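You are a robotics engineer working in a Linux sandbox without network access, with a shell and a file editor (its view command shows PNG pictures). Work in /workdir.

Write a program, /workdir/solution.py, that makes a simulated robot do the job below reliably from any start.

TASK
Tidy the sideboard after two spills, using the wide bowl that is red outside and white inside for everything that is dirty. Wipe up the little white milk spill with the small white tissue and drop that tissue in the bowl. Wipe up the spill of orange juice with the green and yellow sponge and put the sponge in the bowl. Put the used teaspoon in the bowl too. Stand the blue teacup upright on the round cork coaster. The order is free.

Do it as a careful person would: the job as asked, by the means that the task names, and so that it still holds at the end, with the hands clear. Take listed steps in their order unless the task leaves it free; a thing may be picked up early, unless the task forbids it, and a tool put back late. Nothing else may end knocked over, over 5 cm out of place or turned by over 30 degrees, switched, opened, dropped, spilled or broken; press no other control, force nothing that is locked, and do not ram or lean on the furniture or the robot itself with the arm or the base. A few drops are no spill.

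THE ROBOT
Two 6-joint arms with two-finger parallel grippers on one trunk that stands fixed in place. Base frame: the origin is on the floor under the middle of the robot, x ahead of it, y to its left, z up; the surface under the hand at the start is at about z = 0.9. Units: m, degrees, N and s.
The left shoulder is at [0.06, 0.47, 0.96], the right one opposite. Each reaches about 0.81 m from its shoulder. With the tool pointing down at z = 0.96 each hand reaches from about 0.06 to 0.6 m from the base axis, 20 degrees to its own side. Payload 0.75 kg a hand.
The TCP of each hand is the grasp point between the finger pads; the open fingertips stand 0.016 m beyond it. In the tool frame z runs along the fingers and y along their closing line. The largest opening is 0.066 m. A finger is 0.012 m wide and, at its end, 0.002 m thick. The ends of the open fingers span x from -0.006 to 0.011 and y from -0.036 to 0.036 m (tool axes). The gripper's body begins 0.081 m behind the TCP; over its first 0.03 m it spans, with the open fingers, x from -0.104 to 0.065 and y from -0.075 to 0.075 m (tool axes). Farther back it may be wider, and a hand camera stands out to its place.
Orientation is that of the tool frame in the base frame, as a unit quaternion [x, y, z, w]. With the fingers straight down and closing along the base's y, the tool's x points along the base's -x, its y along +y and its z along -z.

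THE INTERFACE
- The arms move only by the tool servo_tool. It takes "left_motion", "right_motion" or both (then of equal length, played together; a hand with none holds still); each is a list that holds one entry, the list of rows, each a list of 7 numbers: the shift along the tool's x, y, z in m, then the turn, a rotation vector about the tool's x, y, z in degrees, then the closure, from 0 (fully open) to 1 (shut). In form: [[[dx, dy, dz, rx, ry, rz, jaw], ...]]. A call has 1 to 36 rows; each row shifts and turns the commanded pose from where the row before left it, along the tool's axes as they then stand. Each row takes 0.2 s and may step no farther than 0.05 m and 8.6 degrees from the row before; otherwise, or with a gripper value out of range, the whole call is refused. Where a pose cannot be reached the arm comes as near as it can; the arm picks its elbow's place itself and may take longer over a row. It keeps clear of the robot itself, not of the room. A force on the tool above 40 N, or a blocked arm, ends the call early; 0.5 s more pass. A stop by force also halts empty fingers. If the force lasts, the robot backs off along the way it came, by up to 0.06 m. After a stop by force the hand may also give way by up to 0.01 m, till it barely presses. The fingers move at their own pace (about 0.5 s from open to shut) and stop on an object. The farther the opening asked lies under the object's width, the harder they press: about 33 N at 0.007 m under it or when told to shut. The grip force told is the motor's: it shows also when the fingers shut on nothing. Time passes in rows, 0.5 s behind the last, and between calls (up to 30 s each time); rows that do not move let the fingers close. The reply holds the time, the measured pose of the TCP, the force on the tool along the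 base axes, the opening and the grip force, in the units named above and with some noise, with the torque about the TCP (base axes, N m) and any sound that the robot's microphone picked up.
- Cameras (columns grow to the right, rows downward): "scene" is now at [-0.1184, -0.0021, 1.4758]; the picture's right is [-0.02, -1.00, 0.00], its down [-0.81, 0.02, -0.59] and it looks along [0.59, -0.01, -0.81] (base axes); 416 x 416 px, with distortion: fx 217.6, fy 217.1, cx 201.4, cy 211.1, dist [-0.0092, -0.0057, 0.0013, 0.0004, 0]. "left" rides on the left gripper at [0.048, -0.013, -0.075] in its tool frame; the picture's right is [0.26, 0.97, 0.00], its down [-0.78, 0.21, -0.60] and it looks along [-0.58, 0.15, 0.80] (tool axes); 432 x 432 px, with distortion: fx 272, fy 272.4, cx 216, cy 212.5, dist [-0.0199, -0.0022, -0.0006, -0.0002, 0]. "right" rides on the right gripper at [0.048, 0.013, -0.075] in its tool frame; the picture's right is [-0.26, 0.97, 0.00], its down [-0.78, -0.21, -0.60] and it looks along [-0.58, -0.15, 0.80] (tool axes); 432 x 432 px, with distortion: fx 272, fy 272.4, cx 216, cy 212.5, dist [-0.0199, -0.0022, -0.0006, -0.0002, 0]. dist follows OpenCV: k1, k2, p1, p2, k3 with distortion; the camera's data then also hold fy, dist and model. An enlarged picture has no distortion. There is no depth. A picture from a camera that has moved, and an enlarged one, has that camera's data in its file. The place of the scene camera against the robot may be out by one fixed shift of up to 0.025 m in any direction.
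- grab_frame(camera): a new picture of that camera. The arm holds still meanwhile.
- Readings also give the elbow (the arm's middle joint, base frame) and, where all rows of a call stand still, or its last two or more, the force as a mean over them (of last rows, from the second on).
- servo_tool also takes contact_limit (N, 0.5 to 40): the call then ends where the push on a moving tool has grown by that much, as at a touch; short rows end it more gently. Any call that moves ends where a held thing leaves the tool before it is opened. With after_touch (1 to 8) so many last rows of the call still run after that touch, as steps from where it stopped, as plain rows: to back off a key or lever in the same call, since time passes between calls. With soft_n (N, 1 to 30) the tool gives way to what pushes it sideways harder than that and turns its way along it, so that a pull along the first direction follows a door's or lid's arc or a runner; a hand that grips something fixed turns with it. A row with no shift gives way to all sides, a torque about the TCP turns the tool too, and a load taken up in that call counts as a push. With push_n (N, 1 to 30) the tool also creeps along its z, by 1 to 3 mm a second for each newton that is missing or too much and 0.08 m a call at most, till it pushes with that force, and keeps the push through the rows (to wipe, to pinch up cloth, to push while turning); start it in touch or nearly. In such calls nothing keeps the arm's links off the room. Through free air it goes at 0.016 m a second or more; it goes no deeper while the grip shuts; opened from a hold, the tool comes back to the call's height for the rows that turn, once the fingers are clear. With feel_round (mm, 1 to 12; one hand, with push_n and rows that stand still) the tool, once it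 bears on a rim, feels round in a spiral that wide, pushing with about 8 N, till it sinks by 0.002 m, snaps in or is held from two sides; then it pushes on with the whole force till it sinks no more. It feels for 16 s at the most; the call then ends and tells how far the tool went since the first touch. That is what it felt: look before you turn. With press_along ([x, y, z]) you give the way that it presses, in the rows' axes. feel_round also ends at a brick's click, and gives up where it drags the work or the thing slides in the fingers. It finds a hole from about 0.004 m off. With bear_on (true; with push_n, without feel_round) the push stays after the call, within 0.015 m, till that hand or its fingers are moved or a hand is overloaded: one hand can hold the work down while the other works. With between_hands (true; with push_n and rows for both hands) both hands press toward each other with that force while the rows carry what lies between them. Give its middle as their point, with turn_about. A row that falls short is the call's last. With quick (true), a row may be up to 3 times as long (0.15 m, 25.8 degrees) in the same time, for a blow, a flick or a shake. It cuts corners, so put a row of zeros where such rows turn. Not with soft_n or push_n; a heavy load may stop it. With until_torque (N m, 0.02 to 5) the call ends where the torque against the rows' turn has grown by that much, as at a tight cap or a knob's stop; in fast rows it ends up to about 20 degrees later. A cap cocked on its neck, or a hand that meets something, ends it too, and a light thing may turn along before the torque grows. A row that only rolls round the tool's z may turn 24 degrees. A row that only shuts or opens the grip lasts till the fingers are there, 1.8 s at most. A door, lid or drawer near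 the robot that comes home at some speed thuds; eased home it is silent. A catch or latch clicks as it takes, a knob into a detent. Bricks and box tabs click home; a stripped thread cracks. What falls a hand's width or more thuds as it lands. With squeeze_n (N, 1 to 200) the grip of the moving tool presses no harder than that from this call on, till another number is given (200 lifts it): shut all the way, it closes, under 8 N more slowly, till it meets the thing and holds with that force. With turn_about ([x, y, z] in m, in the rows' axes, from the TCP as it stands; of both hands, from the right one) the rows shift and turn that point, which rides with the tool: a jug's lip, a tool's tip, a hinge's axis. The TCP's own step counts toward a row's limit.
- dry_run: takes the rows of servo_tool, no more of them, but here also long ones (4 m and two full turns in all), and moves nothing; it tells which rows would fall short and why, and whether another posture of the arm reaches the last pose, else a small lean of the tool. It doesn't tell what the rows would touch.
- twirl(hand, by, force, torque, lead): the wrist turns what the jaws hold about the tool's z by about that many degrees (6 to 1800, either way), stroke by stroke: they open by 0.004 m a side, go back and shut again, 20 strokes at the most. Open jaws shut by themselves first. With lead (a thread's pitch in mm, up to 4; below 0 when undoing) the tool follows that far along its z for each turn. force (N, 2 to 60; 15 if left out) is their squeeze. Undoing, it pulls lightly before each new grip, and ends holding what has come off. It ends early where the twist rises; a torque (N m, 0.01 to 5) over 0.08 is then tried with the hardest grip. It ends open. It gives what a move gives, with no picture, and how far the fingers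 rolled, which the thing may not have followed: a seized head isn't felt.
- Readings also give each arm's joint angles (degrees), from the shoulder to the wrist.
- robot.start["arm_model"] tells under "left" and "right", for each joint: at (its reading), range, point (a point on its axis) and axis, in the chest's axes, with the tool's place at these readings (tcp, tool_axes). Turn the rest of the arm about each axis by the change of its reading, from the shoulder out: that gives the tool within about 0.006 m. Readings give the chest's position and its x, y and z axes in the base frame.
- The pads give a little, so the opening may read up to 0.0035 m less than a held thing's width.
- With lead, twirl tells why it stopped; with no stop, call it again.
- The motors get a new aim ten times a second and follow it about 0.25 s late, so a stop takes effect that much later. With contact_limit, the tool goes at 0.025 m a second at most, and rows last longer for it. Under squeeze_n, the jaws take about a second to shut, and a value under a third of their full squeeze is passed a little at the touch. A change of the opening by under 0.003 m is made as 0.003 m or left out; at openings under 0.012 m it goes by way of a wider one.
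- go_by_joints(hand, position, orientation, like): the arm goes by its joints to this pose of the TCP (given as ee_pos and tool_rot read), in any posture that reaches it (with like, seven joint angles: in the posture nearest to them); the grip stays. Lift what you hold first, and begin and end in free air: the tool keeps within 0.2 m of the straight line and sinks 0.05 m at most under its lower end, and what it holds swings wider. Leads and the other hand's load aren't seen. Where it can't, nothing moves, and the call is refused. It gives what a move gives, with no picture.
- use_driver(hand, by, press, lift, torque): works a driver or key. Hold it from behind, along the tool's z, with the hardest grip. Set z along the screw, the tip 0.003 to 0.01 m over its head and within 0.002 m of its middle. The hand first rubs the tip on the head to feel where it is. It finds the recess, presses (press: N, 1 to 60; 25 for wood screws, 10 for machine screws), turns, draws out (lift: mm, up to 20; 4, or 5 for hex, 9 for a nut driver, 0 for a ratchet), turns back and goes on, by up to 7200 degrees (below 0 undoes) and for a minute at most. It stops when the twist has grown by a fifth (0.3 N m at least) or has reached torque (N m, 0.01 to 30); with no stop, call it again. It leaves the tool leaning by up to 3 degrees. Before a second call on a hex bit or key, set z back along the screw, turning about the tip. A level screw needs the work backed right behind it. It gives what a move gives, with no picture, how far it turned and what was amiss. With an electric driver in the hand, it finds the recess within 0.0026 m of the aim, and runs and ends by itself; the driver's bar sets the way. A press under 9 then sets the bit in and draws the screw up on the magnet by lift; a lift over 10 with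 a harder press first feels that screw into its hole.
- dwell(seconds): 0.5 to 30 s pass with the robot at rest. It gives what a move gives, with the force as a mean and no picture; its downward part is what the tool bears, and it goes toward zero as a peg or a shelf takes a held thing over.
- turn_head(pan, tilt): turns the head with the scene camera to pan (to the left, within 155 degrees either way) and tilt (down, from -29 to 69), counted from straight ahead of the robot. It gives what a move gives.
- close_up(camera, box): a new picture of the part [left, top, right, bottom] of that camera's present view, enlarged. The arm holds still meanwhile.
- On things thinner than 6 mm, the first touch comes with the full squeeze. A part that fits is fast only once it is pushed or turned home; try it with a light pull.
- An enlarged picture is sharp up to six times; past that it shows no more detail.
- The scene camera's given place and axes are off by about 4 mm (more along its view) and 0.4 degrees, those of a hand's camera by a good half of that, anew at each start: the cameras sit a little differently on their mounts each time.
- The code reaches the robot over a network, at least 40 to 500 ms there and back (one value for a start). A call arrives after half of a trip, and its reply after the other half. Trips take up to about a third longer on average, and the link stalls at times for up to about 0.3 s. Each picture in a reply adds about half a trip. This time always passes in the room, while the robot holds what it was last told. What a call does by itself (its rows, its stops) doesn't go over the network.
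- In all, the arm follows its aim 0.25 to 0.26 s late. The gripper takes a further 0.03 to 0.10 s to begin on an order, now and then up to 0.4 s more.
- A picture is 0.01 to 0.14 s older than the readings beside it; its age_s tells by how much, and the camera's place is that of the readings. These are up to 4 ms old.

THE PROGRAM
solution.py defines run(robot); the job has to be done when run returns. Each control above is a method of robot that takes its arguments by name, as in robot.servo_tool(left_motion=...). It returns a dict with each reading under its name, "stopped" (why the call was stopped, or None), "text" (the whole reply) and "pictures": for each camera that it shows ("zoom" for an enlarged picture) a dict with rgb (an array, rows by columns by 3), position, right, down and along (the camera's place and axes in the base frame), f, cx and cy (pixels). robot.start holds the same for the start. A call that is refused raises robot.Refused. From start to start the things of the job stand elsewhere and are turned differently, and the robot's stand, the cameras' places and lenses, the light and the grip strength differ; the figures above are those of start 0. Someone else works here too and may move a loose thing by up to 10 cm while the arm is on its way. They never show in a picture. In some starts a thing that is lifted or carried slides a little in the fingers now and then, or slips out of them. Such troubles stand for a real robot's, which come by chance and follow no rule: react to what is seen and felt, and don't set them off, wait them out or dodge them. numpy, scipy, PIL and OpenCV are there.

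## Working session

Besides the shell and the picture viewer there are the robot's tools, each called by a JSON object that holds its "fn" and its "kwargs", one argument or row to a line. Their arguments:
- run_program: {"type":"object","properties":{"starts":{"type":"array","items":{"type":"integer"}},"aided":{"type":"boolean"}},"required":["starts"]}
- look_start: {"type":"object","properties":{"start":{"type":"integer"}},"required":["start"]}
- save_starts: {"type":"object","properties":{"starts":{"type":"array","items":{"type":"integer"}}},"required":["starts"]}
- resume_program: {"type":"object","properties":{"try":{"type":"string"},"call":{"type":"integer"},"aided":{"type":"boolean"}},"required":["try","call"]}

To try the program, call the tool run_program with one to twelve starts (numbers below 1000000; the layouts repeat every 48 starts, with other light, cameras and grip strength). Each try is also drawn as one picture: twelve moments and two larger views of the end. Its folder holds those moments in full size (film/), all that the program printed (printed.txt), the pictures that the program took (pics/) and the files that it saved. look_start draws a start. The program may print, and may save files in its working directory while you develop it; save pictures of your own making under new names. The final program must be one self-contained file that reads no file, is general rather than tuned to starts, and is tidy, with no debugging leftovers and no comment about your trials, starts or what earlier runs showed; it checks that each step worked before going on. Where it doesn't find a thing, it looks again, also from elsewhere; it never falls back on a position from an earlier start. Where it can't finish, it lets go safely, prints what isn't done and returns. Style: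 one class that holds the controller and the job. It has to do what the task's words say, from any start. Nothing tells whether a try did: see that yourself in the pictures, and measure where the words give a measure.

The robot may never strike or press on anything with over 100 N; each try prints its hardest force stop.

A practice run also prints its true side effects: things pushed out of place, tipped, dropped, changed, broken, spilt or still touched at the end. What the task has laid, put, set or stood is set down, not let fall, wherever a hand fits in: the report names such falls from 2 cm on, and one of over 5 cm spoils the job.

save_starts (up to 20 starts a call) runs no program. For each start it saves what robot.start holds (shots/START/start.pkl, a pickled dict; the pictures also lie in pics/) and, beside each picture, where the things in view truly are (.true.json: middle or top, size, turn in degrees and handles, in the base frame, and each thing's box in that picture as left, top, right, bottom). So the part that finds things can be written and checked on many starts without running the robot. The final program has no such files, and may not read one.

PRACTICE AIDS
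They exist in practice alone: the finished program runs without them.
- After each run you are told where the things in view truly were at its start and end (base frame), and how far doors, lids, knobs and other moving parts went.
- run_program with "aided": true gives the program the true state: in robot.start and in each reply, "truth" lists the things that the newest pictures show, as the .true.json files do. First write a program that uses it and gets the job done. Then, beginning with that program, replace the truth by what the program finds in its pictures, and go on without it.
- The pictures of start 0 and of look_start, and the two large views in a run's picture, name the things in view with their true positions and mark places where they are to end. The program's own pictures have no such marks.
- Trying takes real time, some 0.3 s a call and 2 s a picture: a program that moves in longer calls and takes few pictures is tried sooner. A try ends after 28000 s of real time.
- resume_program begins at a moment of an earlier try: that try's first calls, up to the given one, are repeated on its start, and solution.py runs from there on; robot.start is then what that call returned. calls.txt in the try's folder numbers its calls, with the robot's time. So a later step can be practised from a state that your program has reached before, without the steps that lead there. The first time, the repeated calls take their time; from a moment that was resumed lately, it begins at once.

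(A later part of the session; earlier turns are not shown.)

```bash
cd /workdir; cat src/a_head* src/b_arm*
```

```text
"""Tidies the sideboard after two spills.

The head camera finds the things, the hand cameras calibrate each arm against them, and every
grasp, stroke and path is chosen by its reach and clearance in a model of the sideboard.

A pose is [x, y, z, heading, roll, lean] of the true TCP. With no roll or lean the fingers point
down and the hand camera looks along the heading. Roll tips the fingers to the left, lean forward.
"""
from itertools import product
from types import SimpleNamespace

import cv2
import numpy as np
from scipy import ndimage
from scipy.optimize import least_squares
from scipy.spatial.transform import Rotation

TABLE = 0.9
TABLE_DEPTH = 0.443
UP = np.array([0.0, 0.0, 1.0])
DEG = np.pi / 180

SHOULDER = {"left": np.array([0.06, 0.47, 0.96]), "right": np.array([0.06, -0.47, 0.96])}
UPPER_ARM, FOREARM, HAND, FINGERTIP, SPAN = 0.306, 0.3, 0.2, 0.016, 0.066
REST = {"left": np.array([0.17, 0.66, 1.16, 60 * DEG, 0, 0]),
        "right": np.array([0.17, -0.66, 1.16, -60 * DEG, 0, 0])}
DOWN = Rotation.from_quat([0, 1, 0, 0])
# Balls (x, y, z, radius) in the tool frame that cover one shut finger and the rest of the hand.
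FINGER_BALLS = np.array([[0.002, 0.001, 0.009, 0.007], [0.002, 0.004, -0.004, 0.01],
                         [0, 0.008, -0.02, 0.013], [0, 0.013, -0.04, 0.017], [0, 0.017, -0.062, 0.02]])
HAND_BALLS = np.array([[0, -0.052, -0.103, 0.03], [0, 0.052, -0.103, 0.03], [0, 0, -0.11, 0.038],
                       [0.051, 0, -0.08, 0.03], [-0.078, 0, -0.107, 0.034],
                       [0, 0, -0.155, 0.045], [0, 0, -0.2, 0.045]])

# Level outlines that can be fitted: colour, height, half length, half width, corner radius.
SHAPES = {"bowl": ("white", 0.985, 0.0925, 0.0925, 0.0925),
          "cup": ("pale", 0.962, 0.04, 0.04, 0.04),
          "coaster": ("orange", 0.905, 0.05, 0.05, 0.05),
          "sponge": ("green", 0.93, 0.046, 0.031, 0.008)}
# The bowl's wall from foot to rim (out, up), and the radius and height of the other things.
BOWL_WALL = np.array([0.065, 0.077])
BULK = {"cup": (0.044, 0.065), "coaster": (0.05, 0.006), "sponge": (0.052, 0.032),
        "tissue": (0.05, 0.012), "spoon": (0.05, 0.012)}
JUG_RADIUS, JUG_REACH = 0.064, 0.115
LEAD_LIMIT = np.repeat([0.035, 5 * DEG], 3)
# The jaws hold the thing while they stay open by more than this.
HELD_OPENING = {"spoon": 0.0015, "tissue": 0.0005, "sponge": 0.003, "cup": 0.0015}
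# A pose or a path that strains the arm or crowds a thing more than this is not used.
TOO_TIGHT = 60
# The strain that is accepted to spare the cup a stop on its way.
RELAY_PRICE = 22
# How large the errors may be: of the six joints, of a whole arm, and of one hand-camera view.
ARM_SPREAD = np.r_[np.array([0.7, 0.9, 1.1, 2.5, 2.5, 2.5, 0.3, 0.3, 0.3]) * DEG, 0.002, 0.002, 0.003]
VIEW_SPREAD = np.repeat([0.3 * DEG, 0.002], 3)
# The top-down chart of the sideboard: its first cell, cell size and number of cells in x and y.
CHART_ORIGIN, CELL, CHART_SIZE = np.array([0.12, -0.9]), 0.0015, (520, 1300)


class SideboardJob:
    """The controller of both arms and the job that they do."""

    def __init__(self, robot):
        self.robot = robot
        self.state = dict(robot.start)
        self.errors = {"scene": np.zeros(6), "left": np.zeros(12), "right": np.zeros(12)}
        self.command = {side: self.reading(side) for side in SHOULDER}
        self.lead = {side: np.zeros(6) for side in SHOULDER}
        self.jaw = {side: 1 - min(self.state[side + "_opening"] / SPAN, 1) for side in SHOULDER}
        self.load = {side: None for side in SHOULDER}
        self.front, self.back, self.tall, self.jugs = 0.2, 0.75, np.ones(CHART_SIZE), []
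        self.balance, self.things, self.spills, self.marks = {}, {}, {}, {}
        self.sightings, self.seen, self.handled, self.done = [], set(), set(), set()
        self.handles, self.scene, self.strip = [], None, 0

    def call(self, control, **arguments):
        reply = getattr(self.robot, control)(**arguments)
        self.state.update(reply)
        return reply

    # ------------------------------------------------------------------ geometry of the arms

    @staticmethod
    def toward(heading):
        return np.array([np.cos(heading), np.sin(heading), 0.0])

    @staticmethod
    def wrap(angle):
        return (angle + np.pi) % (2 * np.pi) - np.pi

    @staticmethod
    def bearing(side, points):
        """The direction from the shoulder to each point."""
        offset = np.asarray(points)[..., :2] - SHOULDER[side][:2]
        return np.arctan2(offset[..., 1], offset[..., 0])

    @staticmethod
    def frame(poses):
        """The tool's rotation at each pose."""
        return Rotation.from_euler("ZXY", np.asarray(poses, float)[..., 3:] * [1, 1, -1]) * DOWN

    @staticmethod
    def pose_of(position, turn):
        return np.r_[position, (turn * DOWN.inv()).as_euler("ZXY") * [1, 1, -1]]

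    @staticmethod
    def shifted(poses, offset):
        poses = np.array(poses, float)
        poses[..., :3] += offset
        return poses

    def placing(self, point, target, angles):
        """The poses with these angles that bring a point of the tool frame to the target."""
        angles = np.atleast_2d(angles)
        return np.c_[target - self.frame(np.c_[0 * angles, angles]).apply(point), angles]

    def leaning_out(self, side, target, headings, tilts):
        """Heading, roll and lean for each heading and each tilt of the fingers away from the shoulder."""
        heading, tilt = np.array(list(product(headings, tilts))).T
        away = self.bearing(side, target) - heading
        return np.c_[heading, np.arctan(np.tan(tilt) * np.sin(away)), np.arcsin(np.sin(tilt) * np.cos(away))]

    @staticmethod
    def linkage(side, position, turn):
        """The elbow, the wrist and the six joint axes that bring the tool there."""
        fingers = turn.apply(UP)
        wrist = position - HAND * fingers
        span = wrist - SHOULDER[side]
        distance = np.linalg.norm(span, axis=-1, keepdims=True)
        hinge = np.cross(UP, span)
        hinge /= np.linalg.norm(hinge, axis=-1, keepdims=True)
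        along = np.minimum((UPPER_ARM ** 2 - FOREARM ** 2 + distance ** 2) / (2 * distance), UPPER_ARM)
        rise = np.sqrt(UPPER_ARM ** 2 - along ** 2)
        elbow = SHOULDER[side] + (along * span + rise * np.cross(span, hinge)) / distance
        forearm = (wrist - elbow) / np.linalg.norm(wrist - elbow, axis=-1, keepdims=True)
        bend = np.cross(forearm, fingers)
        bend /= np.linalg.norm(bend, axis=-1, keepdims=True) + 1e-9
        return elbow, wrist, (UP, hinge, hinge, forearm, bend, fingers)

    def error_basis(self, side, position, turn):
        """How the tool turns and shifts with an offset of each joint, and with a fixed error."""
        elbow, wrist, axes = self.linkage(side, position, turn)
        pivots = (SHOULDER[side], SHOULDER[side], elbow, wrist, wrist, wrist)
        return np.c_[np.array([np.r_[a, np.cross(a, position - p)] for a, p in zip(axes, pivots)]).T, np.eye(6)]

    def reading(self, side):
        return np.array(self.state[side + "_ee_pos"]), Rotation.from_quat(self.state[side + "_tool_rot"])

    def pose(self, side):
        """Where the tool truly is."""
        position, turn = self.reading(side)
        error = self.error_basis(side, position, turn) @ self.errors[side]
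        return self.pose_of(position + error[3:], Rotation.from_rotvec(error[:3]) * turn)

    def balls(self, side, poses, opening, load=None):
        """Centres and radii of balls that cover the fingers, a load, the hand and the arm."""
        poses = np.atleast_2d(poses)
        turn = self.frame(poses)
        finger = FINGER_BALLS + [0, opening / 2, 0, 0]
        tool = np.r_[finger, finger * [1, -1, 1, 1], load.balls if load else np.empty((0, 4)), HAND_BALLS]
        elbow, wrist, _ = self.linkage(side, poses[:, :3], turn)
        share = np.linspace(0.15, 1, 6)[:, None]
        centres = np.concatenate([poses[:, None, :3] + np.einsum("nij,kj->nki", turn.as_matrix(), tool[:, :3]),
                                  wrist[:, None] + share * (elbow - wrist)[:, None],
                                  elbow[:, None] + share * (SHOULDER[side] - elbow)[:, None]], 1)
        return centres, np.r_[tool[:, 3], np.full(12, 0.04)]

    # ------------------------------------------------------------------ reach and clearance

    def gaps(self, centres, radii, ignore):
        """For each obstacle, how far each ball is from it."""
        flat, z = centres[..., :2], centres[..., 2]

        def column(place, radius, top):
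            out, over = np.linalg.norm(flat - place, axis=-1) - radius, z - top
            return np.hypot(np.maximum(out, 0), np.maximum(over, 0)) + np.minimum(np.maximum(out, over), 0) - radii

        yield self.sample(self.tall, flat) - radii
        for jug in self.jugs:
            yield column(jug, np.where(z > TABLE + 0.07, JUG_REACH, JUG_RADIUS), TABLE + 0.34)
        for name, spot in self.things.items():
            if name in ignore:
                continue
            if name == "bowl":
                wall = np.stack([np.linalg.norm(flat - spot[:2], axis=-1) - 0.03, z - TABLE - 0.008], -1)
                share = np.clip(wall @ BOWL_WALL / (BOWL_WALL @ BOWL_WALL), 0, 1)
                yield np.linalg.norm(wall - share[..., None] * BOWL_WALL, axis=-1) - radii
            else:
                yield column(spot[:2], BULK[name][0], TABLE + BULK[name][1])
        if "cup" in self.things and "handle" not in ignore:
            for handle in self.handles:
                yield column(self.things["cup"][:2] + 0.057 * self.toward(handle)[:2], 0.012, TABLE + 0.058)

    def strain(self, side, poses, opening, load=None, ignore=(), margin=0.02):
        """How awkward each pose is: near the arm's limits, or near something."""
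        poses = np.atleast_2d(poses)
        turn = self.frame(poses)
        error = self.error_basis(side, *self.reading(side))[:3] @ self.errors[side]
        read = Rotation.from_rotvec(-error) * turn
        elbow, wrist, (_, hinge, _, forearm, bend, fingers) = self.linkage(side, poses[:, :3], read)

        def angle(a, b):
            return np.arccos(np.clip((a * b).sum(-1), -1, 1)) / DEG

        distance, pitch = np.linalg.norm(wrist - SHOULDER[side], axis=1), angle(forearm, fingers)
        excess = [(distance - 0.57) / 0.003, (0.2 - distance) / 0.01, (pitch - 114) / 1.2, (28 - pitch) / 2.2,
                  (angle(hinge, bend) - 90) / 6, (angle(bend, read.apply([0, 1, 0])) - 150) / 2.5,
                  (angle(UP, (elbow - SHOULDER[side]) / UPPER_ARM) - 73) / 0.8]
        centres, radii = self.balls(side, poses, opening, load)
        excess += [(margin - gap.min(1)) / margin * 5 for gap in self.gaps(centres, radii, ignore)]
        body = -12 - len(HAND_BALLS)
        excess.append((0.015 - (centres[:, body:, 2] - radii[body:] - TABLE).min(1)) / 0.003)
        return (np.maximum(excess, 0) ** 2).sum(0)

    def path(self, side, stops, count):
        """Poses along the stops, swinging round the shoulder, with that many to each leg."""
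        polar = np.array(stops, float)
        bearings = self.bearing(side, polar)
        polar[:, 0] = np.linalg.norm(polar[:, :2] - SHOULDER[side][:2], axis=1)
        polar[:, 1], polar[:, 3] = bearings, self.wrap(polar[:, 3] - bearings)
        steps = np.linspace(0, len(polar) - 1, count * (len(polar) - 1) + 1)
        radius, bearing, z, yaw, roll, lean = (np.interp(steps, np.arange(len(polar)), c) for c in polar.T)
        return np.c_[SHOULDER[side][0] + radius * np.cos(bearing), SHOULDER[side][1] + radius * np.sin(bearing),
                     z, bearing + yaw, roll, lean]

    def route(self, side, goal, opening, ignore):
        """The stops of a short, low and clear way to the goal."""
        ends = np.array([self.pose(side), goal])
        bearings = self.bearing(side, ends)
        radii = np.linalg.norm(ends[:, :2] - SHOULDER[side][:2], axis=1)
        load, ways = self.load[side], []
        turns = [(0, 1), (0, 0), (1, 1)]
        for radius, rise, turn in product((None, 0.22, 0.3, 0.38, 0.46, 0.54), (0, 0.04, 0.08, 0.13, 0.2), turns):
            vias = ends[list(turn)]
            vias[:, 3] += bearings - bearings[list(turn)]
            reach = radii if radius is None else np.full(2, radius)
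            vias[:, :2] = SHOULDER[side][:2] + reach[:, None] * np.c_[np.cos(bearings), np.sin(bearings)]
            vias[:, 2] = np.maximum(ends[:, 2].min() + rise, ends[:, 2] if not load else 0)
            ways.append(np.array([ends[0], *vias, ends[1]]))
            if not (load and load.name == "cup"):
                ways.append(ways[-1] * [[1] * 6, [1] * 4 + [0] * 2, [1] * 4 + [0] * 2, [1] * 6])
        paths = np.array([self.path(side, way, 14) for way in ways])
        strain = self.strain(side, paths.reshape(-1, 6), opening, load, ignore, 0.035).reshape(len(ways), -1)
        steps = np.linalg.norm(np.diff(paths[..., :3], axis=1), axis=2) + 0.002
        aloft = (paths[:, 1:, 2] - TABLE) * 40 + np.maximum(self.front + 0.07 - paths[:, 1:, 0], 0) * 600
        cost = (steps * (8 + 4 * strain[:, 1:] + (aloft if load else 0))).sum(1) + strain.max(1)
        best = cost.argmin()
        if strain[best].max() > TOO_TIGHT + strain[best, [0, -1]].max():
            raise RuntimeError("there is no clear way for the %s arm" % side)
        return ways[best]

    # ------------------------------------------------------------------ motion

    def follow(self, side, poses, **options):
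        """Sends the tool through the poses, led by what makes up for the joints' lag."""
        position, turn = self.command[side]
        rows, reached = [], []
        for pose in poses:
            error = self.error_basis(side, pose[:3], self.frame(pose)) @ self.errors[side]
            shift = pose[:3] - error[3:] + self.lead[side][:3] - position
            twist = (turn.inv() * Rotation.from_rotvec(self.lead[side][3:] - error[:3]) * self.frame(pose)).as_rotvec()
            parts = int(max(np.linalg.norm(shift) / 0.045, np.linalg.norm(twist) / (8 * DEG))) + 1
            for _ in range(parts):
                rows.append([*turn.inv().apply(shift / parts).tolist(), *(twist / parts / DEG).tolist(), self.jaw[side]])
                position, turn = position + shift / parts, turn * Rotation.from_rotvec(twist / parts)
                reached.append((position, turn))
        for first in range(0, len(rows), 36):
            reply = self.call("servo_tool", **{side + "_motion": [rows[first:first + 36]]}, **options)
            self.command[side] = reached[:first + 36][-1]
            if reply["stopped"]:
                self.command[side], self.lead[side] = self.reading(side), np.zeros(6)
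                break
        load = self.load[side]
        if load and not self.holds(side, load.name):
            self.load[side] = None
            raise RuntimeError("the %s slipped out of the hand" % load.name)
        if reply["stopped"] and "held thing" not in reply["stopped"]:
            raise RuntimeError("the %s arm was stopped: %s" % (side, reply["stopped"]))
        return not reply["stopped"]

    def sweep(self, side, poses, pace):
        """Follows a line of poses at that many metres a row, and takes it up again after a false alarm."""
        poses = np.array(poses, float)
        poses[:, 3] = np.unwrap(poses[:, 3])
        steps = np.diff(poses, axis=0)
        rows = np.maximum(np.linalg.norm(steps[:, :3], axis=1) / pace, np.linalg.norm(steps[:, 3:], axis=1) / (6 * DEG))
        rows = np.r_[0, np.cumsum(rows + 1e-6)]
        marks = np.linspace(0, rows[-1], int(rows[-1]) + 2)[1:]
        poses = np.array([np.interp(marks, rows, column) for column in poses.T]).T
        for _ in range(6):
            if self.follow(side, poses):
                return
            poses = poses[np.linalg.norm(self.miss(side, poses) * [1, 1, 1, 0.1, 0.1, 0.1], axis=1).argmin():]
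        raise RuntimeError("the %s arm keeps stopping" % side)

    def miss(self, side, poses):
        """The shift and the turn from the tool to these poses."""
        now = self.pose(side)
        return np.concatenate([poses[..., :3] - now[:3], (self.frame(poses) * self.frame(now).inv()).as_rotvec()], -1)

    def settle(self, side, pose, axes=(1, 1, 1), tries=2):
        """Leads the command on until the tool is at the pose, along the given axes."""
        for _ in range(tries):
            miss = self.miss(side, pose) * [*axes, 1, 1, 1]
            if np.linalg.norm(miss[:3]) < 0.002:
                break
            self.lead[side] = np.clip(self.lead[side] + miss, -LEAD_LIMIT, LEAD_LIMIT)
            self.follow(side, [pose])

    def line(self, side, goal, pace=0.015):
        self.sweep(side, [self.pose(side), goal], pace)

    def travel(self, side, goal, ignore=()):
        opening = max(self.state[side + "_opening"], SPAN * (1 - self.jaw[side]))
        stops = self.route(side, goal, opening, ignore)
        self.lead[side] = np.zeros(6)
        self.sweep(side, self.path(side, stops, 12), 0.025 if self.load[side] else 0.04)

    def descend(self, side, goal, feel=0.0):
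        """Comes straight down to the goal, or up to feel further, and stops where it meets something."""
        self.settle(side, self.shifted(goal, (self.pose(side)[2] - goal[2]) * UP), (1, 1, 0), 1)
        height = min(0.018 + feel / 2, self.pose(side)[2] - goal[2])
        self.line(side, self.shifted(goal, height * UP), 0.01)
        self.settle(side, self.shifted(goal, height * UP), tries=1)
        lag = self.miss(side, self.shifted(goal, height * UP))[2]
        while self.pose(side)[2] > goal[2] - feel + 0.001:
            height -= min(0.005, self.pose(side)[2] - goal[2] + feel + 0.001)
            self.lead[side][:2] += 0.5 * self.miss(side, goal)[:2]
            self.follow(side, [self.shifted(goal, height * UP)])
            if lag - self.miss(side, self.shifted(goal, height * UP))[2] > 0.006:
                self.lead[side][2] -= self.pose(side)[2] - goal[2] - height - 0.004
                self.follow(side, [self.shifted(goal, (self.pose(side)[2] - goal[2]) * UP)])
                return True
        return False

    def grip(self, side, jaw, **options):
        self.jaw[side] = jaw
        self.call("servo_tool", **{side + "_motion": [[[0, 0, 0, 0, 0, 0, jaw]] * 4]}, **options)

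    def holds(self, side, name):
        return self.state[side + "_opening"] > HELD_OPENING[name]

    def lift(self, side, height):
        """Raises the tool, and draws it back where the arm is at full stretch."""
        now = self.pose(side)
        back = -self.toward(self.bearing(side, now))
        ways = np.array([self.shifted(now, height * UP + k * back) for k in (0, 0.02, 0.04, 0.07)])
        load = self.load[side]
        strain = self.strain(side, ways, self.state[side + "_opening"], load, ("cup", "handle", "coaster"))
        self.lead[side] = np.r_[self.lead[side][:2], 0.005, self.lead[side][3:]]
        self.sweep(side, [now, self.shifted(now, 0.4 * height * UP), ways[(strain + np.arange(4)).argmin()]], 0.012)

    def rest(self, side):
        if np.linalg.norm(self.miss(side, REST[side])[:3]) > 0.04:
            self.travel(side, REST[side])
```

```bash
cd /workdir; cat src/c_vision* src/d_things*
```

```text
    # ------------------------------------------------------------------ pictures

    def view_of(self, picture, camera):
        """A picture without distortion and colour cast, with its camera and what the arms hide."""
        lens = np.array([[picture["f"], 0, picture["cx"]],
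                         [0, picture.get("fy", picture["f"]), picture["cy"]], [0, 0, 1]])
        rgb = picture["rgb"]
        if "dist" in picture:
            rgb = cv2.undistort(rgb, lens, np.array(picture["dist"], float))
        rgb = rgb.astype(np.float32)
        smooth = cv2.GaussianBlur(rgb, (0, 0), 1.5)
        high, low = smooth.max(2), smooth.min(2)
        whites = smooth[(high > 150) & (high < 250) & (low > 0.62 * high)]
        if len(whites) > 2000:
            white = np.median(whites / whites.mean(1, keepdims=True), 0)
            self.balance[camera] = (np.array([1.04, 1.01, 0.95]) / white).astype(np.float32)
        view = SimpleNamespace(
            camera=camera, lens=lens, rgb=rgb * self.balance.get(camera, 1),
            place=np.array(picture["position"], float),
            axes=np.array([picture["right"], picture["down"], picture["along"]], float).T)
        view.pivot, view.basis = view.place, np.eye(6)
        if camera != "scene":
            view.pivot, turn = self.reading(camera)
            view.basis = self.error_basis(camera, view.pivot, turn)
        view.hidden = self.hidden_by_arms(view)
        view.masks = self.colour_masks(view)
        return view

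    def hidden_by_arms(self, view):
        hidden = np.zeros(view.rgb.shape[:2], np.uint8)
        place, axes = self.camera_pose(view)
        for side in SHOULDER:
            centres, radii = self.balls(side, self.pose(side), self.state[side + "_opening"])
            margin = 0.003 if side == view.camera else 0.015
            for centre, radius in zip(centres[0], radii + margin):
                if (centre - place) @ axes[:, 2] > 1.2 * radius:
                    sight = (centre - place) / np.linalg.norm(centre - place)
                    across = np.cross(sight, axes[:, 1])
                    across /= np.linalg.norm(across)
                    ring = self.circle([0, 0], 1.1 * radius, 0)[:, :2] @ [across, np.cross(sight, across)]
                    ring = centre + ring
                    if ((ring - place) @ axes[:, 2]).min() > 0.003:
                        cv2.fillConvexPoly(hidden, self.project(view, ring).astype(np.int32), 1)
        return hidden > 0

    @staticmethod
    def colour_masks(view):
        smooth = cv2.GaussianBlur(view.rgb, (0, 0), 0.8)
        red, green, blue = cv2.split(smooth)
        high, low = smooth.max(2), smooth.min(2)
        return {"white": (low > 0.65 * high) & (high > 125),
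                "pale": (low > 0.65 * high) & (high > 90),
                "green": (green > 1.25 * red + 3) & (green > 1.15 * blue),
                "yellow": (red > 80) & (green > 0.8 * red) & (green < 1.1 * red) & (blue < 0.6 * green),
                "orange": (red > 105) & (red > 1.15 * green) & (blue < 0.75 * red) & (blue > 0.25 * red),
                "blue": (blue > 1.5 * red + 12) & (green > 1.3 * red) & (blue > 1.25 * green),
                "near blue": cv2.dilate(np.uint8((blue > 1.12 * red + 4) & (blue > 45)), np.ones((9, 9))) > 0,
                "purple": (blue > 1.6 * green + 4) & (red > 0.95 * green),
                "brown": red > 1.35 * blue + 2,
                "board": red > 3 * blue}

    def camera_pose(self, view, error=None):
        """Where the camera truly was: its given pose, turned about the pivot and shifted."""
        if error is None:
            error = view.basis @ self.errors[view.camera]
        turn = Rotation.from_rotvec(error[:3]).as_matrix()
        return view.pivot + turn @ (view.place - view.pivot) + error[3:], turn @ view.axes

    def project(self, view, points):
        place, axes = self.camera_pose(view)
        pixels = (np.atleast_2d(points) - place) @ axes @ view.lens.T
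        return pixels[:, :2] / np.maximum(pixels[:, 2:], 1e-3)

    def ground(self, view, pixels, height, error=None):
        """Where the rays through these pixels meet the level at that height."""
        place, axes = self.camera_pose(view, error)
        rays = np.c_[pixels, np.ones(len(pixels))] @ np.linalg.inv(view.lens).T @ axes.T
        return place[:2] + rays[:, :2] * (height - place[2]) / np.minimum(rays[:, 2:], -1e-3)

    def chart(self, view, image, height):
        """The image as seen from straight above, rows along x and columns along y."""
        place, axes = self.camera_pose(view)
        cells = np.array([[0, CELL, CHART_ORIGIN[0] - place[0]],
                          [CELL, 0, CHART_ORIGIN[1] - place[1]], [0, 0, height - place[2]]])
        warp = view.lens @ axes.T @ cells
        chart = cv2.warpPerspective(image.astype(np.float32), warp, CHART_SIZE[::-1],
                                    flags=cv2.INTER_LINEAR | cv2.WARP_INVERSE_MAP)
        rows, columns = np.ogrid[:CHART_SIZE[0], :CHART_SIZE[1]]
        chart[warp[2, 0] * columns + warp[2, 1] * rows + warp[2, 2] < 0.02] = 0
        return chart

    @staticmethod
    def sample(chart, points):
        cells = (np.asarray(points)[..., :2] - CHART_ORIGIN) / CELL
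        return ndimage.map_coordinates(chart, np.moveaxis(cells, -1, 0), order=1, mode="nearest")

    @staticmethod
    def places(mask):
        return CHART_ORIGIN + CELL * np.argwhere(mask)

    @staticmethod
    def circle(centre, radius, height):
        angles = np.linspace(0, 2 * np.pi, 24, endpoint=False)
        return np.c_[centre[0] + radius * np.cos(angles), centre[1] + radius * np.sin(angles),
                     np.full(24, height)]

    def silhouette(self, view, name, grow):
        """The pixels that a known thing, grown by that much, covers."""
        covered = np.zeros(view.rgb.shape[:2], np.uint8)
        if name in self.things:
            _, top, length, width, corner = SHAPES[name]
            x, y, yaw = self.things[name]
            ring = self.circle([0, 0], corner + grow, 0)[:, :2]
            ring += np.sign(ring) * [length - corner, width - corner]
            ring = ring @ [self.toward(yaw)[:2], self.toward(yaw + np.pi / 2)[:2]]
            foot = {"bowl": 0.45, "cup": 0.75}.get(name, 1)
            points = np.r_[np.c_[ring + [x, y], np.full(24, top)],
                           np.c_[foot * ring + [x, y], np.full(24, TABLE)]]
            place, axes = self.camera_pose(view)
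            points = points[(points - place) @ axes[:, 2] > 0.02]
            if len(points):
                cv2.fillConvexPoly(covered, cv2.convexHull(self.project(view, points).astype(np.int32)), 1)
        return covered > 0

    # ------------------------------------------------------------------ things with a known outline

    @staticmethod
    def outlines(view, mask):
        """For each blob: its edge to a fraction of a pixel, points just inside, and its contour."""
        mask = cv2.morphologyEx(mask.astype(np.uint8), cv2.MORPH_OPEN, np.ones((3, 3), np.uint8))
        for contour in cv2.findContours(mask, cv2.RETR_EXTERNAL, cv2.CHAIN_APPROX_NONE)[0]:
            if cv2.contourArea(contour) < 150:
                continue
            edge = ndimage.gaussian_filter1d(contour[:, 0].astype(float), 2.5, axis=0, mode="wrap")
            along = np.roll(edge, -1, 0) - np.roll(edge, 1, 0)
            out = np.c_[-along[:, 1], along[:, 0]] / (np.linalg.norm(along, axis=1)[:, None] + 1e-9)
            across = edge[:, None] + out[:, None] * np.arange(-4, 4.1, 0.5)[:, None]
            colours = cv2.remap(view.rgb, across.astype(np.float32), None, cv2.INTER_LINEAR,
                                borderMode=cv2.BORDER_REPLICATE)
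            outer = colours[:, -2:].mean(1)
            contrast = colours[:, :2].mean(1) - outer
            inside = np.einsum("nkc,nc->nk", colours - outer[:, None], contrast)
            inside = np.clip(inside / ((contrast ** 2).sum(1)[:, None] + 1e-6), 0, 1)
            edge = edge + out * (0.5 * inside.sum(1) - 4.25)[:, None]
            columns, rows = contour[:, 0].T
            seen = ((np.minimum(rows, columns) > 4) & (rows < mask.shape[0] - 5)
                    & (columns < mask.shape[1] - 5) & (np.linalg.norm(contrast, axis=1) > 15))
            seen &= ~(view.hidden[rows, columns] & (np.ptp(outer, axis=1) < 0.25 * outer.max(1)))
            chosen = np.flatnonzero(seen)[::1 + seen.sum() // 120]
            if len(chosen) > 15:
                yield edge[chosen], (edge - 2 * out)[chosen], contour

    @staticmethod
    def beyond(name, spots, points):
        """How far each point lies outside the thing's outline, for each spot (x, y, yaw) of it."""
        _, _, length, width, corner = SHAPES[name]
        spots = np.asarray(spots)[..., None, :]
        dx, dy = points[:, 0] - spots[..., 0], points[:, 1] - spots[..., 1]
        cos, sin = np.cos(spots[..., 2]), np.sin(spots[..., 2])
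        u = np.abs(dx * cos + dy * sin) - (length - corner)
        v = np.abs(dy * cos - dx * sin) - (width - corner)
        return np.hypot(np.maximum(u, 0), np.maximum(v, 0)) + np.minimum(np.maximum(u, v), 0) - corner

    def fit_outline(self, name, edge, inner):
        """The spot where the outline fits most edge points, and which points those are."""
        _, _, length, width, _ = SHAPES[name]
        low, high = edge.min(0) - width / 2, edge.max(0) + width / 2
        yaws = np.arange(0, np.pi, 10 * DEG) if length > width else [0.0]
        spots = np.stack(np.meshgrid(np.arange(low[0], high[0], 0.006), np.arange(low[1], high[1], 0.006),
                                     yaws), -1).reshape(-1, 3)
        gaps = self.beyond(name, spots, edge)
        facing = self.beyond(name, spots, inner) < gaps
        best = (np.maximum(1 - (gaps / 0.009) ** 2, 0) * facing).sum(1).argmax()
        fits = facing[best] & (np.abs(gaps[best]) < 0.012)

        def misfit(guess):
            return np.r_[self.beyond(name, guess[:3], edge[fits]) - guess[3], guess[3] * 0.5]

        guess = least_squares(misfit, np.r_[spots[best], 0], loss="cauchy", f_scale=0.002, max_nfev=20,
                              bounds=([-9, -9, -9, -0.005], [9, 9, 9, 0.005])).x
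        return guess[:3], fits & (np.abs(self.beyond(name, guess[:3], edge) - guess[3]) < 0.004)

    def sight(self, view, name):
        """The best match of the bowl, cup, coaster or sponge in a view, or None."""
        colour, height, length, _, _ = SHAPES[name]
        best = None
        for pixels, inner, contour in self.outlines(view, view.masks[colour]):
            edge = self.ground(view, pixels, height)
            near = (edge[:, 0] > self.front - 0.08) & (edge[:, 0] < self.back + 0.04) & (np.abs(edge[:, 1]) < 0.9)
            if name == "cup":
                near &= ndimage.map_coordinates(view.masks["near blue"], pixels.T[::-1], order=0)
            if near.sum() < 15 or not length < np.ptp(edge[near], axis=0).max() < 0.5:
                continue
            pixels, edge = pixels[near], edge[near]
            spot, fits = self.fit_outline(name, edge, self.ground(view, inner[near], height))
            around = np.arctan2(*(edge[fits] - spot[:2]).T) % (2 * np.pi)
            cover = len(set((around / (15 * DEG)).astype(int))) / 24
            if (best is None or cover > best.cover) and self.looks_like(view, name, spot, cover, contour):
                best = SimpleNamespace(name=name, view=view, spot=spot, pixels=pixels[fits], cover=cover)
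        return best

    def looks_like(self, view, name, spot, cover, contour):
        if name == "coaster":
            blob = cv2.drawContours(np.zeros(view.hidden.shape, np.uint8), [contour], 0, 1, -1)
            core = cv2.erode(blob, np.ones((7, 7), np.uint8)) > 0
            grey = view.rgb[..., 1]
            speckle = np.abs(cv2.GaussianBlur(grey, (0, 0), 0.7) - cv2.medianBlur(grey, 5))[core]
            return cover > 0.25 and core.sum() > 30 and (cover > 0.8 or speckle.mean() > 0.012 * grey[core].mean())
        if name == "cup":
            blue = self.places(self.chart(view, view.masks["blue"], SHAPES[name][1]) > 0.5)
            return cover > 0.55 and (np.linalg.norm(blue - spot[:2], axis=1) < 0.08).sum() > 8
        return cover > (0.3 if name == "bowl" else 0.55)

    # ------------------------------------------------------------------ calibration

    def calibrate(self):
        """Fits the errors of the head camera and the arms so that all these outlines agree.

        Each sighting has a mark: those with the same mark show the same thing at the same spot.
        """
        sightings = self.sightings
        views = list({id(s.view): s.view for s in sightings}.values())
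        marks = {s.mark: s.spot for s in sightings[::-1]}
        spread = {"scene": np.repeat([0.5 * DEG, 0.012], 3), "left": ARM_SPREAD, "right": ARM_SPREAD}
        start = dict(self.errors, **{str(id(v)): np.zeros(6) for v in views if v.camera != "scene"}, **marks)
        spread.update({key: VIEW_SPREAD for key in start if key.isdigit()})
        ends = np.cumsum([len(v) for v in start.values()])
        slot = {key: np.arange(end - len(start[key]), end) for key, end in zip(start, ends)}
        values = np.concatenate(list(start.values()))
        prior = np.concatenate([spread.get(key, np.full(3, np.inf)) for key in start]) ** -2.0
        for scale in (0.01, 0.005, 0.002, 0.001, 0.001, 0.001):
            matrix, gradient = np.diag(prior + 1.0), prior * values
            for s in sightings:
                chain = np.zeros((9, len(values)))
                chain[:6, slot[s.view.camera]] = s.view.basis
                if s.view.camera != "scene":
                    chain[:6, slot[str(id(s.view))]] = np.eye(6)
                chain[6:, slot[s.mark]] = np.eye(3)
                gaps = np.array([self.beyond(s.name, v[6:], self.ground(s.view, s.pixels, SHAPES[s.name][1], v[:6]))
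                                 for v in chain @ values + np.r_[np.zeros((1, 9)), 1e-5 * np.eye(9)]])
                slopes = ((gaps[1:] - gaps[0]) / 1e-5).T @ chain
                weights = 10 * s.cover / len(s.pixels) / (scale ** 2 + gaps[0] ** 2)
                matrix += slopes.T @ (weights[:, None] * slopes)
                gradient += slopes.T @ (weights * gaps[0])
            values = values - np.linalg.solve(matrix, gradient)
        self.errors = {camera: values[slot[camera]] for camera in self.errors}
        for s in sightings:
            s.spot = values[slot[s.mark]]

    # ------------------------------------------------------------------ the sideboard and the other things

    def map_room(self, view):
        """Finds the sideboard's edges and charts the distance to all that stands tall on it."""
        xs, ys = (CHART_ORIGIN[k] + CELL * np.arange(CHART_SIZE[k]) for k in (0, 1))
        middle = np.abs(ys) < 0.35
        seen = self.chart(view, ~view.hidden, TABLE)[:, middle].sum(1)
        brown = self.chart(view, view.masks["brown"] & ~view.hidden, TABLE)[:, middle].sum(1)
        self.front = xs[np.argmin(np.cumsum(brown - 0.5 * seen))]
        self.back = self.front + TABLE_DEPTH
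        cloth = ndimage.binary_opening(self.chart(view, view.masks["purple"], TABLE + 0.03) > 0.5, iterations=4)
        tall = cloth & (xs > self.front + 0.1)[:, None] | (xs > self.back)[:, None]
        self.tall = CELL * (ndimage.distance_transform_edt(~tall) - ndimage.distance_transform_edt(tall))
        self.jugs = self.find_jugs(view)

    def find_jugs(self, view):
        """Steel jugs show as grey bands before the brown backboard, and end where they stand."""
        eye = self.camera_pose(view)[0][:2]
        angles = np.arange(-60, 60, 0.25) * DEG
        rays = np.c_[np.cos(angles), np.sin(angles)]
        board = eye + ((self.back - eye[0]) / rays[:, 0] * np.linspace(1.04, 1.2, 9)[:, None])[..., None] * rays
        steel = ~(view.masks["board"] | view.masks["purple"] | view.hidden) & (view.rgb.max(2) > 8)
        columns, rows = self.project(view, np.c_[board.reshape(-1, 2), np.full(board.size // 2, TABLE)]).T
        band = ndimage.map_coordinates(steel, [rows, columns], order=0).reshape(9, -1).mean(0) > 0.5
        shine = self.chart(view, view.rgb[..., 2], TABLE)
        jugs = []
        for (run,) in ndimage.find_objects(ndimage.label(ndimage.binary_closing(band, iterations=4))[0]):
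            bearing = angles[run].mean()
            if np.ptp(angles[run]) > 3.5 * DEG:
                ranges = np.arange(self.front + 0.1 - eye[0], self.back - eye[0], 0.003) / np.cos(bearing)
                fan = rays[np.abs(angles - bearing) < 2 * DEG]
                profile = np.log(self.sample(shine, eye + ranges[:, None, None] * fan).mean(1) + 8)
                foot = ranges[ndimage.gaussian_filter1d(profile, 3, order=1).argmax()]
                jugs.append(eye + (foot + JUG_RADIUS) * self.toward(bearing)[:2])
        return jugs

    def open_table(self, view):
        """The chart of where the view shows the sideboard's top, or something flat on it."""
        covered = view.hidden | view.masks["blue"] | view.masks["purple"]
        for name in SHAPES:
            covered = covered | self.silhouette(view, name, 0.008 if name in ("bowl", "cup") else 0.005)
        shown = self.chart(view, ~covered & (view.rgb.max(2) > 3), TABLE) > 0.99
        shown[:int((self.front + 0.03 - CHART_ORIGIN[0]) / CELL)] = False
        shown &= self.tall > 0.01
        eye = self.camera_pose(view)[0][:2]
        for jug in self.jugs:
            ends = (np.array([jug, jug + 2 * (jug - eye)]) - CHART_ORIGIN)[:, ::-1] / CELL
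            shown &= cv2.line(np.ones(CHART_SIZE, np.uint8), *ends.astype(int), 0, int(0.19 / CELL)) > 0
        return shown

    def patches(self, view, colour, shown):
        """Flat patches of a colour, the largest first, with how crisp their edges are."""
        mask = ndimage.binary_opening((self.chart(view, view.masks[colour], TABLE) > 0.5) & shown, iterations=2)
        rgb = self.chart(view, view.rgb, TABLE)
        light = rgb.mean(2)
        labels = ndimage.label(mask)[0]
        found = []
        for label in np.flatnonzero(np.bincount(labels.ravel()) * CELL ** 2 > 2e-4)[1:]:
            blob = np.uint8(labels == label)
            depth = cv2.distanceTransform(blob, cv2.DIST_L2, 5) * CELL
            around = cv2.distanceTransform(1 - blob, cv2.DIST_L2, 5) * CELL
            rim = (around > 0.002) & (around < 0.006)
            if (rim & shown).any():
                found.append(SimpleNamespace(
                    points=self.places(blob), area=blob.sum() * CELL ** 2, radius=depth.max(),
                    middle=self.places(depth > 0.7 * depth.max()).mean(0), whole=shown[rim].mean(),
                    colour=np.median(rgb[blob > 0], 0), glare=ndimage.binary_dilation(mask & (around > 0.01), iterations=4),
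                    crisp=1 - np.median(light[rim & shown]) / np.median(light[blob > 0]),
                    mottle=light[depth > 0.45 * depth.max()].std() / light[blob > 0].mean()))
        return sorted(found, key=lambda patch: -patch.area)

    def find_spoon(self, view, shown):
        """The spoon is a glinting oval with a thin, long handle: its middle and where it points."""
        shown = ndimage.binary_erosion(shown, iterations=2)
        rgb = cv2.GaussianBlur(self.chart(view, view.rgb, TABLE + 0.008), (0, 0), 0.7)
        ground = cv2.medianBlur(np.uint8(np.clip(rgb, 0, 255)), 31).astype(np.float32)
        glint = np.maximum(rgb - ground, 0)[..., 2] + 0.7 * np.maximum(ground - rgb, 0)[..., 0]
        glint = np.minimum(glint / (0.35 * ground.mean(2) + 12), 1) * shown
        ovals = cv2.GaussianBlur(glint, (0, 0), 5) - cv2.GaussianBlur(glint, (0, 0), 15)
        peaks = (ovals == cv2.dilate(ovals, np.ones((15, 15)))) & (ovals > 0.12)
        heads = self.places(peaks)[np.argsort(-ovals[peaks])[:20]]
        heads = (heads[:, None] + np.array(list(product((-0.005, 0, 0.005), repeat=2)))).reshape(-1, 2)
        if not len(heads):
            return None
        angles = np.arange(0, 2 * np.pi, 2 * DEG)
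        along = np.c_[np.cos(angles), np.sin(angles)]
        line = heads[:, None, None] + along[:, None] * np.linspace(0.032, 0.105, 20)[:, None]
        aside = (along[:, ::-1] * [-0.013, 0.013])[:, None]
        glint = cv2.GaussianBlur(glint, (0, 0), 1.3)
        ridge = self.sample(glint, line) - np.maximum(self.sample(glint, line + aside), self.sample(glint, line - aside))
        scores = np.sqrt(np.maximum(np.minimum(ridge, 0.5).mean(2), 0) * self.sample(ovals, heads)[:, None])
        head, angle = np.unravel_index(scores.argmax(), scores.shape)
        return np.r_[heads[head] + 0.05 * along[angle], self.wrap(angles[angle] + np.pi)], scores.max()

    def find_handle(self, view):
        """The direction of the cup's handle, if blue shows beside its body; else None."""
        centre = self.things["cup"][:2]
        blue = view.masks["blue"] & ~self.silhouette(view, "cup", 0.008)
        offsets = self.places(self.chart(view, blue, TABLE + 0.047) > 0.5) - centre
        offsets = offsets[np.linalg.norm(offsets, axis=1) < 0.085]
        return np.arctan2(*offsets.mean(0)[::-1]) if len(offsets) > 8 else None
```

```bash
cd /workdir; cat src/e_look* exp/dev.py build.sh
```

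```text
    # ------------------------------------------------------------------ looking

    def scene_view(self):
        """Three enlarged pictures of the head camera, joined to one strip across the sideboard."""
        tiles = [self.call("close_up", camera="scene", box=[left, self.strip, left + 140, self.strip + 140])
                 ["pictures"]["zoom"] for left in (0, 138, 276)]
        height, width = tiles[0]["rgb"].shape[:2]
        strip = np.zeros((height, 3 * width - 12, 3), np.uint8)
        for tile in tiles:
            shift = np.float32([[1, 0, tiles[0]["cx"] - tile["cx"]], [0, 1, tiles[0]["cy"] - tile["cy"]]])
            cv2.warpAffine(tile["rgb"], shift, strip.shape[1::-1], strip, cv2.INTER_LINEAR, cv2.BORDER_TRANSPARENT)
        return self.view_of(dict(tiles[0], rgb=strip), "scene")

    def hand_view(self, side):
        self.call("dwell", seconds=0.5)
        return self.view_of(self.call("grab_frame", camera=side)["pictures"][side], side)

    def aim_head(self, pan):
        self.call("turn_head", pan=float(pan), tilt=45)
        self.call("dwell", seconds=1)
        self.strip = int(self.call("grab_frame", camera="scene")["pictures"]["scene"]["cy"]) - 58

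    def survey(self):
        """Looks with the head camera and notes where the things are now."""
        self.scene = self.scene_view()
        self.take_in(self.scene)

    def take_in(self, view):
        """Notes the things that a view shows, and keeps the outlines that help to calibrate."""
        carried = {load.name for load in self.load.values() if load}
        self.seen = set()
        for name in set(SHAPES) - carried - self.done:
            sighting = self.sight(view, name)
            if not sighting:
                continue
            self.seen.add(name)
            moved = np.linalg.norm(sighting.spot[:2] - self.things.get(name, np.full(2, np.inf))[:2])
            self.things[name] = sighting.spot
            if name == "cup" and (moved > 0.006 or len(self.handles) != 1):
                self.note_handle(view)
            if view.camera == "scene" and name not in self.handled and (moved > 0.003 or name not in self.marks):
                sighting.mark = self.marks[name] = "%s %d" % (name, len(self.sightings))
                self.sightings.append(sighting)
        shown = self.open_table(view)
        whites = [patch for patch in self.patches(view, "white", shown) if patch.crisp > 0.55]
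        tissue = next((p for p in whites if p.radius > 0.02 and p.area > 0.002 and p.mottle > 0.02), None)
        if tissue and "tissue" not in carried and (tissue.whole > 0.55 or "tissue" not in self.things):
            self.things["tissue"] = np.r_[tissue.middle, 0]
            self.seen.add("tissue")
        for name, patches in (("milk", whites), ("juice", self.patches(view, "orange", shown))):
            flat = [p for p in patches if p is not tissue and p.radius > 0.009 and p.mottle < 0.045 and p.whole > 0.5]
            if flat and name not in self.done and (name not in self.spills or flat[0].area > self.spills[name].area):
                self.spills[name] = flat[0]
        if "spoon" not in carried | self.done:
            spoon = self.find_spoon(view, shown)
            if spoon and spoon[1] > 0.25:
                self.things["spoon"] = spoon[0]
                self.seen.add("spoon")

    def note_handle(self, view):
        """Where the handle doesn't show, it is before or behind the cup."""
        handle = self.find_handle(view)
        behind = np.arctan2(*(self.things["cup"][:2] - self.camera_pose(view)[0][:2])[::-1])
        self.handles = [behind, behind + np.pi] if handle is None else [handle]

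    def compare(self, side):
        """Adds what a hand camera shows of the things just surveyed to the calibration."""
        view = self.hand_view(side)
        for name in self.seen & set(self.marks) - self.handled:
            sighting = self.sight(view, name)
            if sighting and np.linalg.norm(sighting.spot[:2] - self.things[name][:2]) < 0.06:
                sighting.mark = self.marks[name]
                self.sightings.append(sighting)
        self.calibrate()
        self.take_in(self.scene)
        return view

    def viewpoint(self, side, target, heading, distance):
        """The easiest pose near that heading from which the hand camera sees the target."""
        angles = self.leaning_out(side, target, heading + np.arange(-30, 31, 15) * DEG, np.arange(0, 46, 9) * DEG)
        poses = np.concatenate([self.placing([0.048 - 0.5 * far, 0, 0.86 * far - 0.075], target, angles)
                                for far in (distance, distance - 0.04)])
        cost = (self.strain(side, poses, SPAN, margin=0.05) + 10 * np.abs(poses[:, 3] - heading)
                + 400 * np.maximum(TABLE + 0.16 - poses[:, 2], 0))
        return poses[cost.argmin()] if cost.min() < TOO_TIGHT else None

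    def prepare(self):
        """Clears the view, finds the things and calibrates both arms."""
        for side in SHOULDER:
            self.jaw[side] = 0.0
            now = self.pose(side)
            inward = np.r_[SHOULDER[side][:2] + 0.22 * self.toward(self.bearing(side, now))[:2], 1.17, now[3:]]
            self.sweep(side, self.path(side, [now, inward, REST[side]], 12), 0.04)
        pan = 0.0
        for turn in (0, 20, -20):
            self.aim_head(turn)
            view = self.scene_view()
            self.map_room(view)
            bowl = self.sight(view, "bowl")
            if bowl:
                pan = np.arctan2(bowl.spot[1], 0.6) / DEG
                break
        self.aim_head(pan)
        first = self.scene_view()
        self.map_room(first)
        self.scene = first
        self.take_in(first)
        for side in SHOULDER:
            self.align(side)
            self.rest(side)
        self.map_room(first)
        self.spills.clear()
        self.survey()

    def align(self, side):
        """Shows the hand camera the nearest known things from several sides."""
        names = sorted(self.marks, key=lambda name: np.linalg.norm(self.things[name][:2] - SHOULDER[side][:2]))
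        for name, swing, distance in zip(names[:2] * 2, (0, 25, -45, -25), (0.3, 0.38, 0.36, 0.3)):
            target = np.r_[self.things[name][:2], TABLE + 0.03]
            turn = swing * DEG * np.sign(SHOULDER[side][1])
            pose = self.viewpoint(side, target, self.bearing(side, target) - turn, distance)
            if pose is not None:
                self.travel(side, pose)
                self.survey()
                self.compare(side)

    def locate(self, name):
        """Finds a thing or a spill: from the head, then with the arms away, then from the hands."""
        def found():
            return name in self.seen or name in self.spills

        self.survey()
        if not found():
            for side in SHOULDER:
                if not self.load[side]:
                    self.rest(side)
            self.survey()
        places = [(self.back - 0.13, y) for y in (0.0, 0.15, -0.15, 0.3, -0.3)] + [(self.front + 0.12, y) for y in (0.3, -0.3)]
        for x, y in places:
            side = "left" if y >= 0 else "right"
            pose = self.viewpoint(side, np.array([x, y, TABLE]), self.bearing(side, [x, y]), 0.34)
            if not found() and pose is not None and not any(self.load.values()):
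                self.use(side)
                self.grip(side, 0.0)
                self.travel(side, pose)
                self.take_in(self.hand_view(side))
        if not found():
            raise RuntimeError("the %s was not found" % name)

    def use(self, side):
        """Gets the other arm out of the way."""
        self.rest("right" if side == "left" else "left")


# ---- development tracing (not part of the final program)
import pickle, time, traceback, functools
np.set_printoptions(suppress=True, linewidth=200, precision=3)
LOG = open('log.txt', 'w'); DUMP = []
def say(*a): print(*a, file=LOG, flush=True)
def _fmt(x):
    if isinstance(x, np.ndarray):
        if x.shape == (6,): return '[%.3f %.3f %.3f h%.0f r%.0f l%.0f]' % (*x[:3], *np.degrees(x[3:]))
        return str(x) if x.size < 8 else 'arr%s' % (x.shape,)
    if isinstance(x, SimpleNamespace): return '{%s}' % ' '.join('%s=%s' % (k, _fmt(v)) for k, v in vars(x).items() if k not in ('rgb', 'masks', 'hidden', 'lens', 'axes', 'basis', 'pivot'))
    if isinstance(x, (tuple, list)): return '(%s)' % ', '.join(map(_fmt, x))
    if isinstance(x, float): return '%.3f' % x
    return '' if callable(x) else str(x)
def _trace(name):
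    f = getattr(SideboardJob, name)
    @functools.wraps(f)
    def g(self, *a, **k):
        t = time.process_time()
        try: r = f(self, *a, **k)
        except Exception as e:
            if not getattr(e, 'told', 0): say('%6.1f #%d !! %s: %r' % (self.state['time'], self.n, name, e)); e.told = 1
            raise
        side = a[0] if a and isinstance(a[0], str) and a[0] in SHOULDER else None
        tail = ' @%s g%.4f F%s' % (_fmt(self.pose(side)), self.state[side + '_opening'], np.round(self.state[side + '_wrist_force'])) if side and name in MOVES else ''
        if name == 'survey': tail = ' '.join('%s%s' % (n, self.things[n].round(3)) for n in sorted(self.seen)) + ' ' + ' '.join('%s%s%.0f' % (n, s.middle, s.area * 1e4) for n, s in self.spills.items() if n not in self.done)
        if name == 'compare': r0 = None; tail = 'scene %s arm %s n%d' % ((self.errors['scene'] * [57, 57, 57, 1e3, 1e3, 1e3]).round(1), np.degrees(self.errors[side][:6]).round(1), len(self.sightings))
        if name == 'map_room': tail = 'front %.3f jugs %s' % (self.front, self.jugs)
        say('%6.1f #%d %s %s -> %s%s%s' % (self.state['time'], self.n, name, '' if name == 'map_room' else ' '.join(_fmt(x) for x in a), '' if r is None or name == 'compare' else _fmt(r), tail, ' cpu%.1f' % (time.process_time() - t) if time.process_time() - t > 3 else ''))
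        return r
    setattr(SideboardJob, name, g)
MOVES = 'travel descend take let_go lift step_aside line'.split()
for _n in MOVES + 'survey compare map_room reach_for over_bowl residue in_bowl clear_spoon clear_milk clear_juice stand_cup recover'.split(): _trace(_n)
_call = SideboardJob.call; SideboardJob.n = 0
def _c(self, control, **k):
    r = _call(self, control, **k); self.n += 1
    if r.get('stopped'): say('   stop:', r['stopped'], '|', [l for l in r['text'].split('\n') if 'stopped' in l])
    odd = [l for l in r['text'].split('\n') if any(w in l for w in ('sound', 'heard', 'short', 'thud'))]
    if odd: say('   text:', odd)
    return r
SideboardJob.call = _c
_view = SideboardJob.view_of
def _v(self, picture, camera):
    p = dict(picture); p['rgb'] = cv2.imencode('.png', p['rgb'])[1]
    DUMP.append(dict(n=self.n, pic=p, cam=camera, state={k: v for k, v in self.state.items() if k not in ('pictures', 'text', 'arm_model')}, errors=dict(self.errors), things=dict(self.things), done=set(self.done), load={s: l and l.name for s, l in self.load.items()}, balance=dict(self.balance)))
    return _view(self, picture, camera)
SideboardJob.view_of = _v
def run(robot):
    job = SideboardJob(robot); t = time.process_time()
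    try: job.run()
    except BaseException: say(traceback.format_exc()); raise
    finally: pickle.dump(DUMP, open('views.pkl', 'wb')); say('done', sorted(job.done), 'cpu %.0f' % (time.process_time() - t))
#!/bin/sh
cd /workdir; cat src/a_head.py src/b_arm.py src/c_vision.py src/d_things.py src/e_look.py src/f_job.py > clean.py
if [ "$1" = final ]; then cp clean.py solution.py; else cat clean.py exp/dev.py $1 > solution.py; fi
python -m py_compile solution.py && (python -m pyflakes clean.py 2>/dev/null; wc -l clean.py)
```

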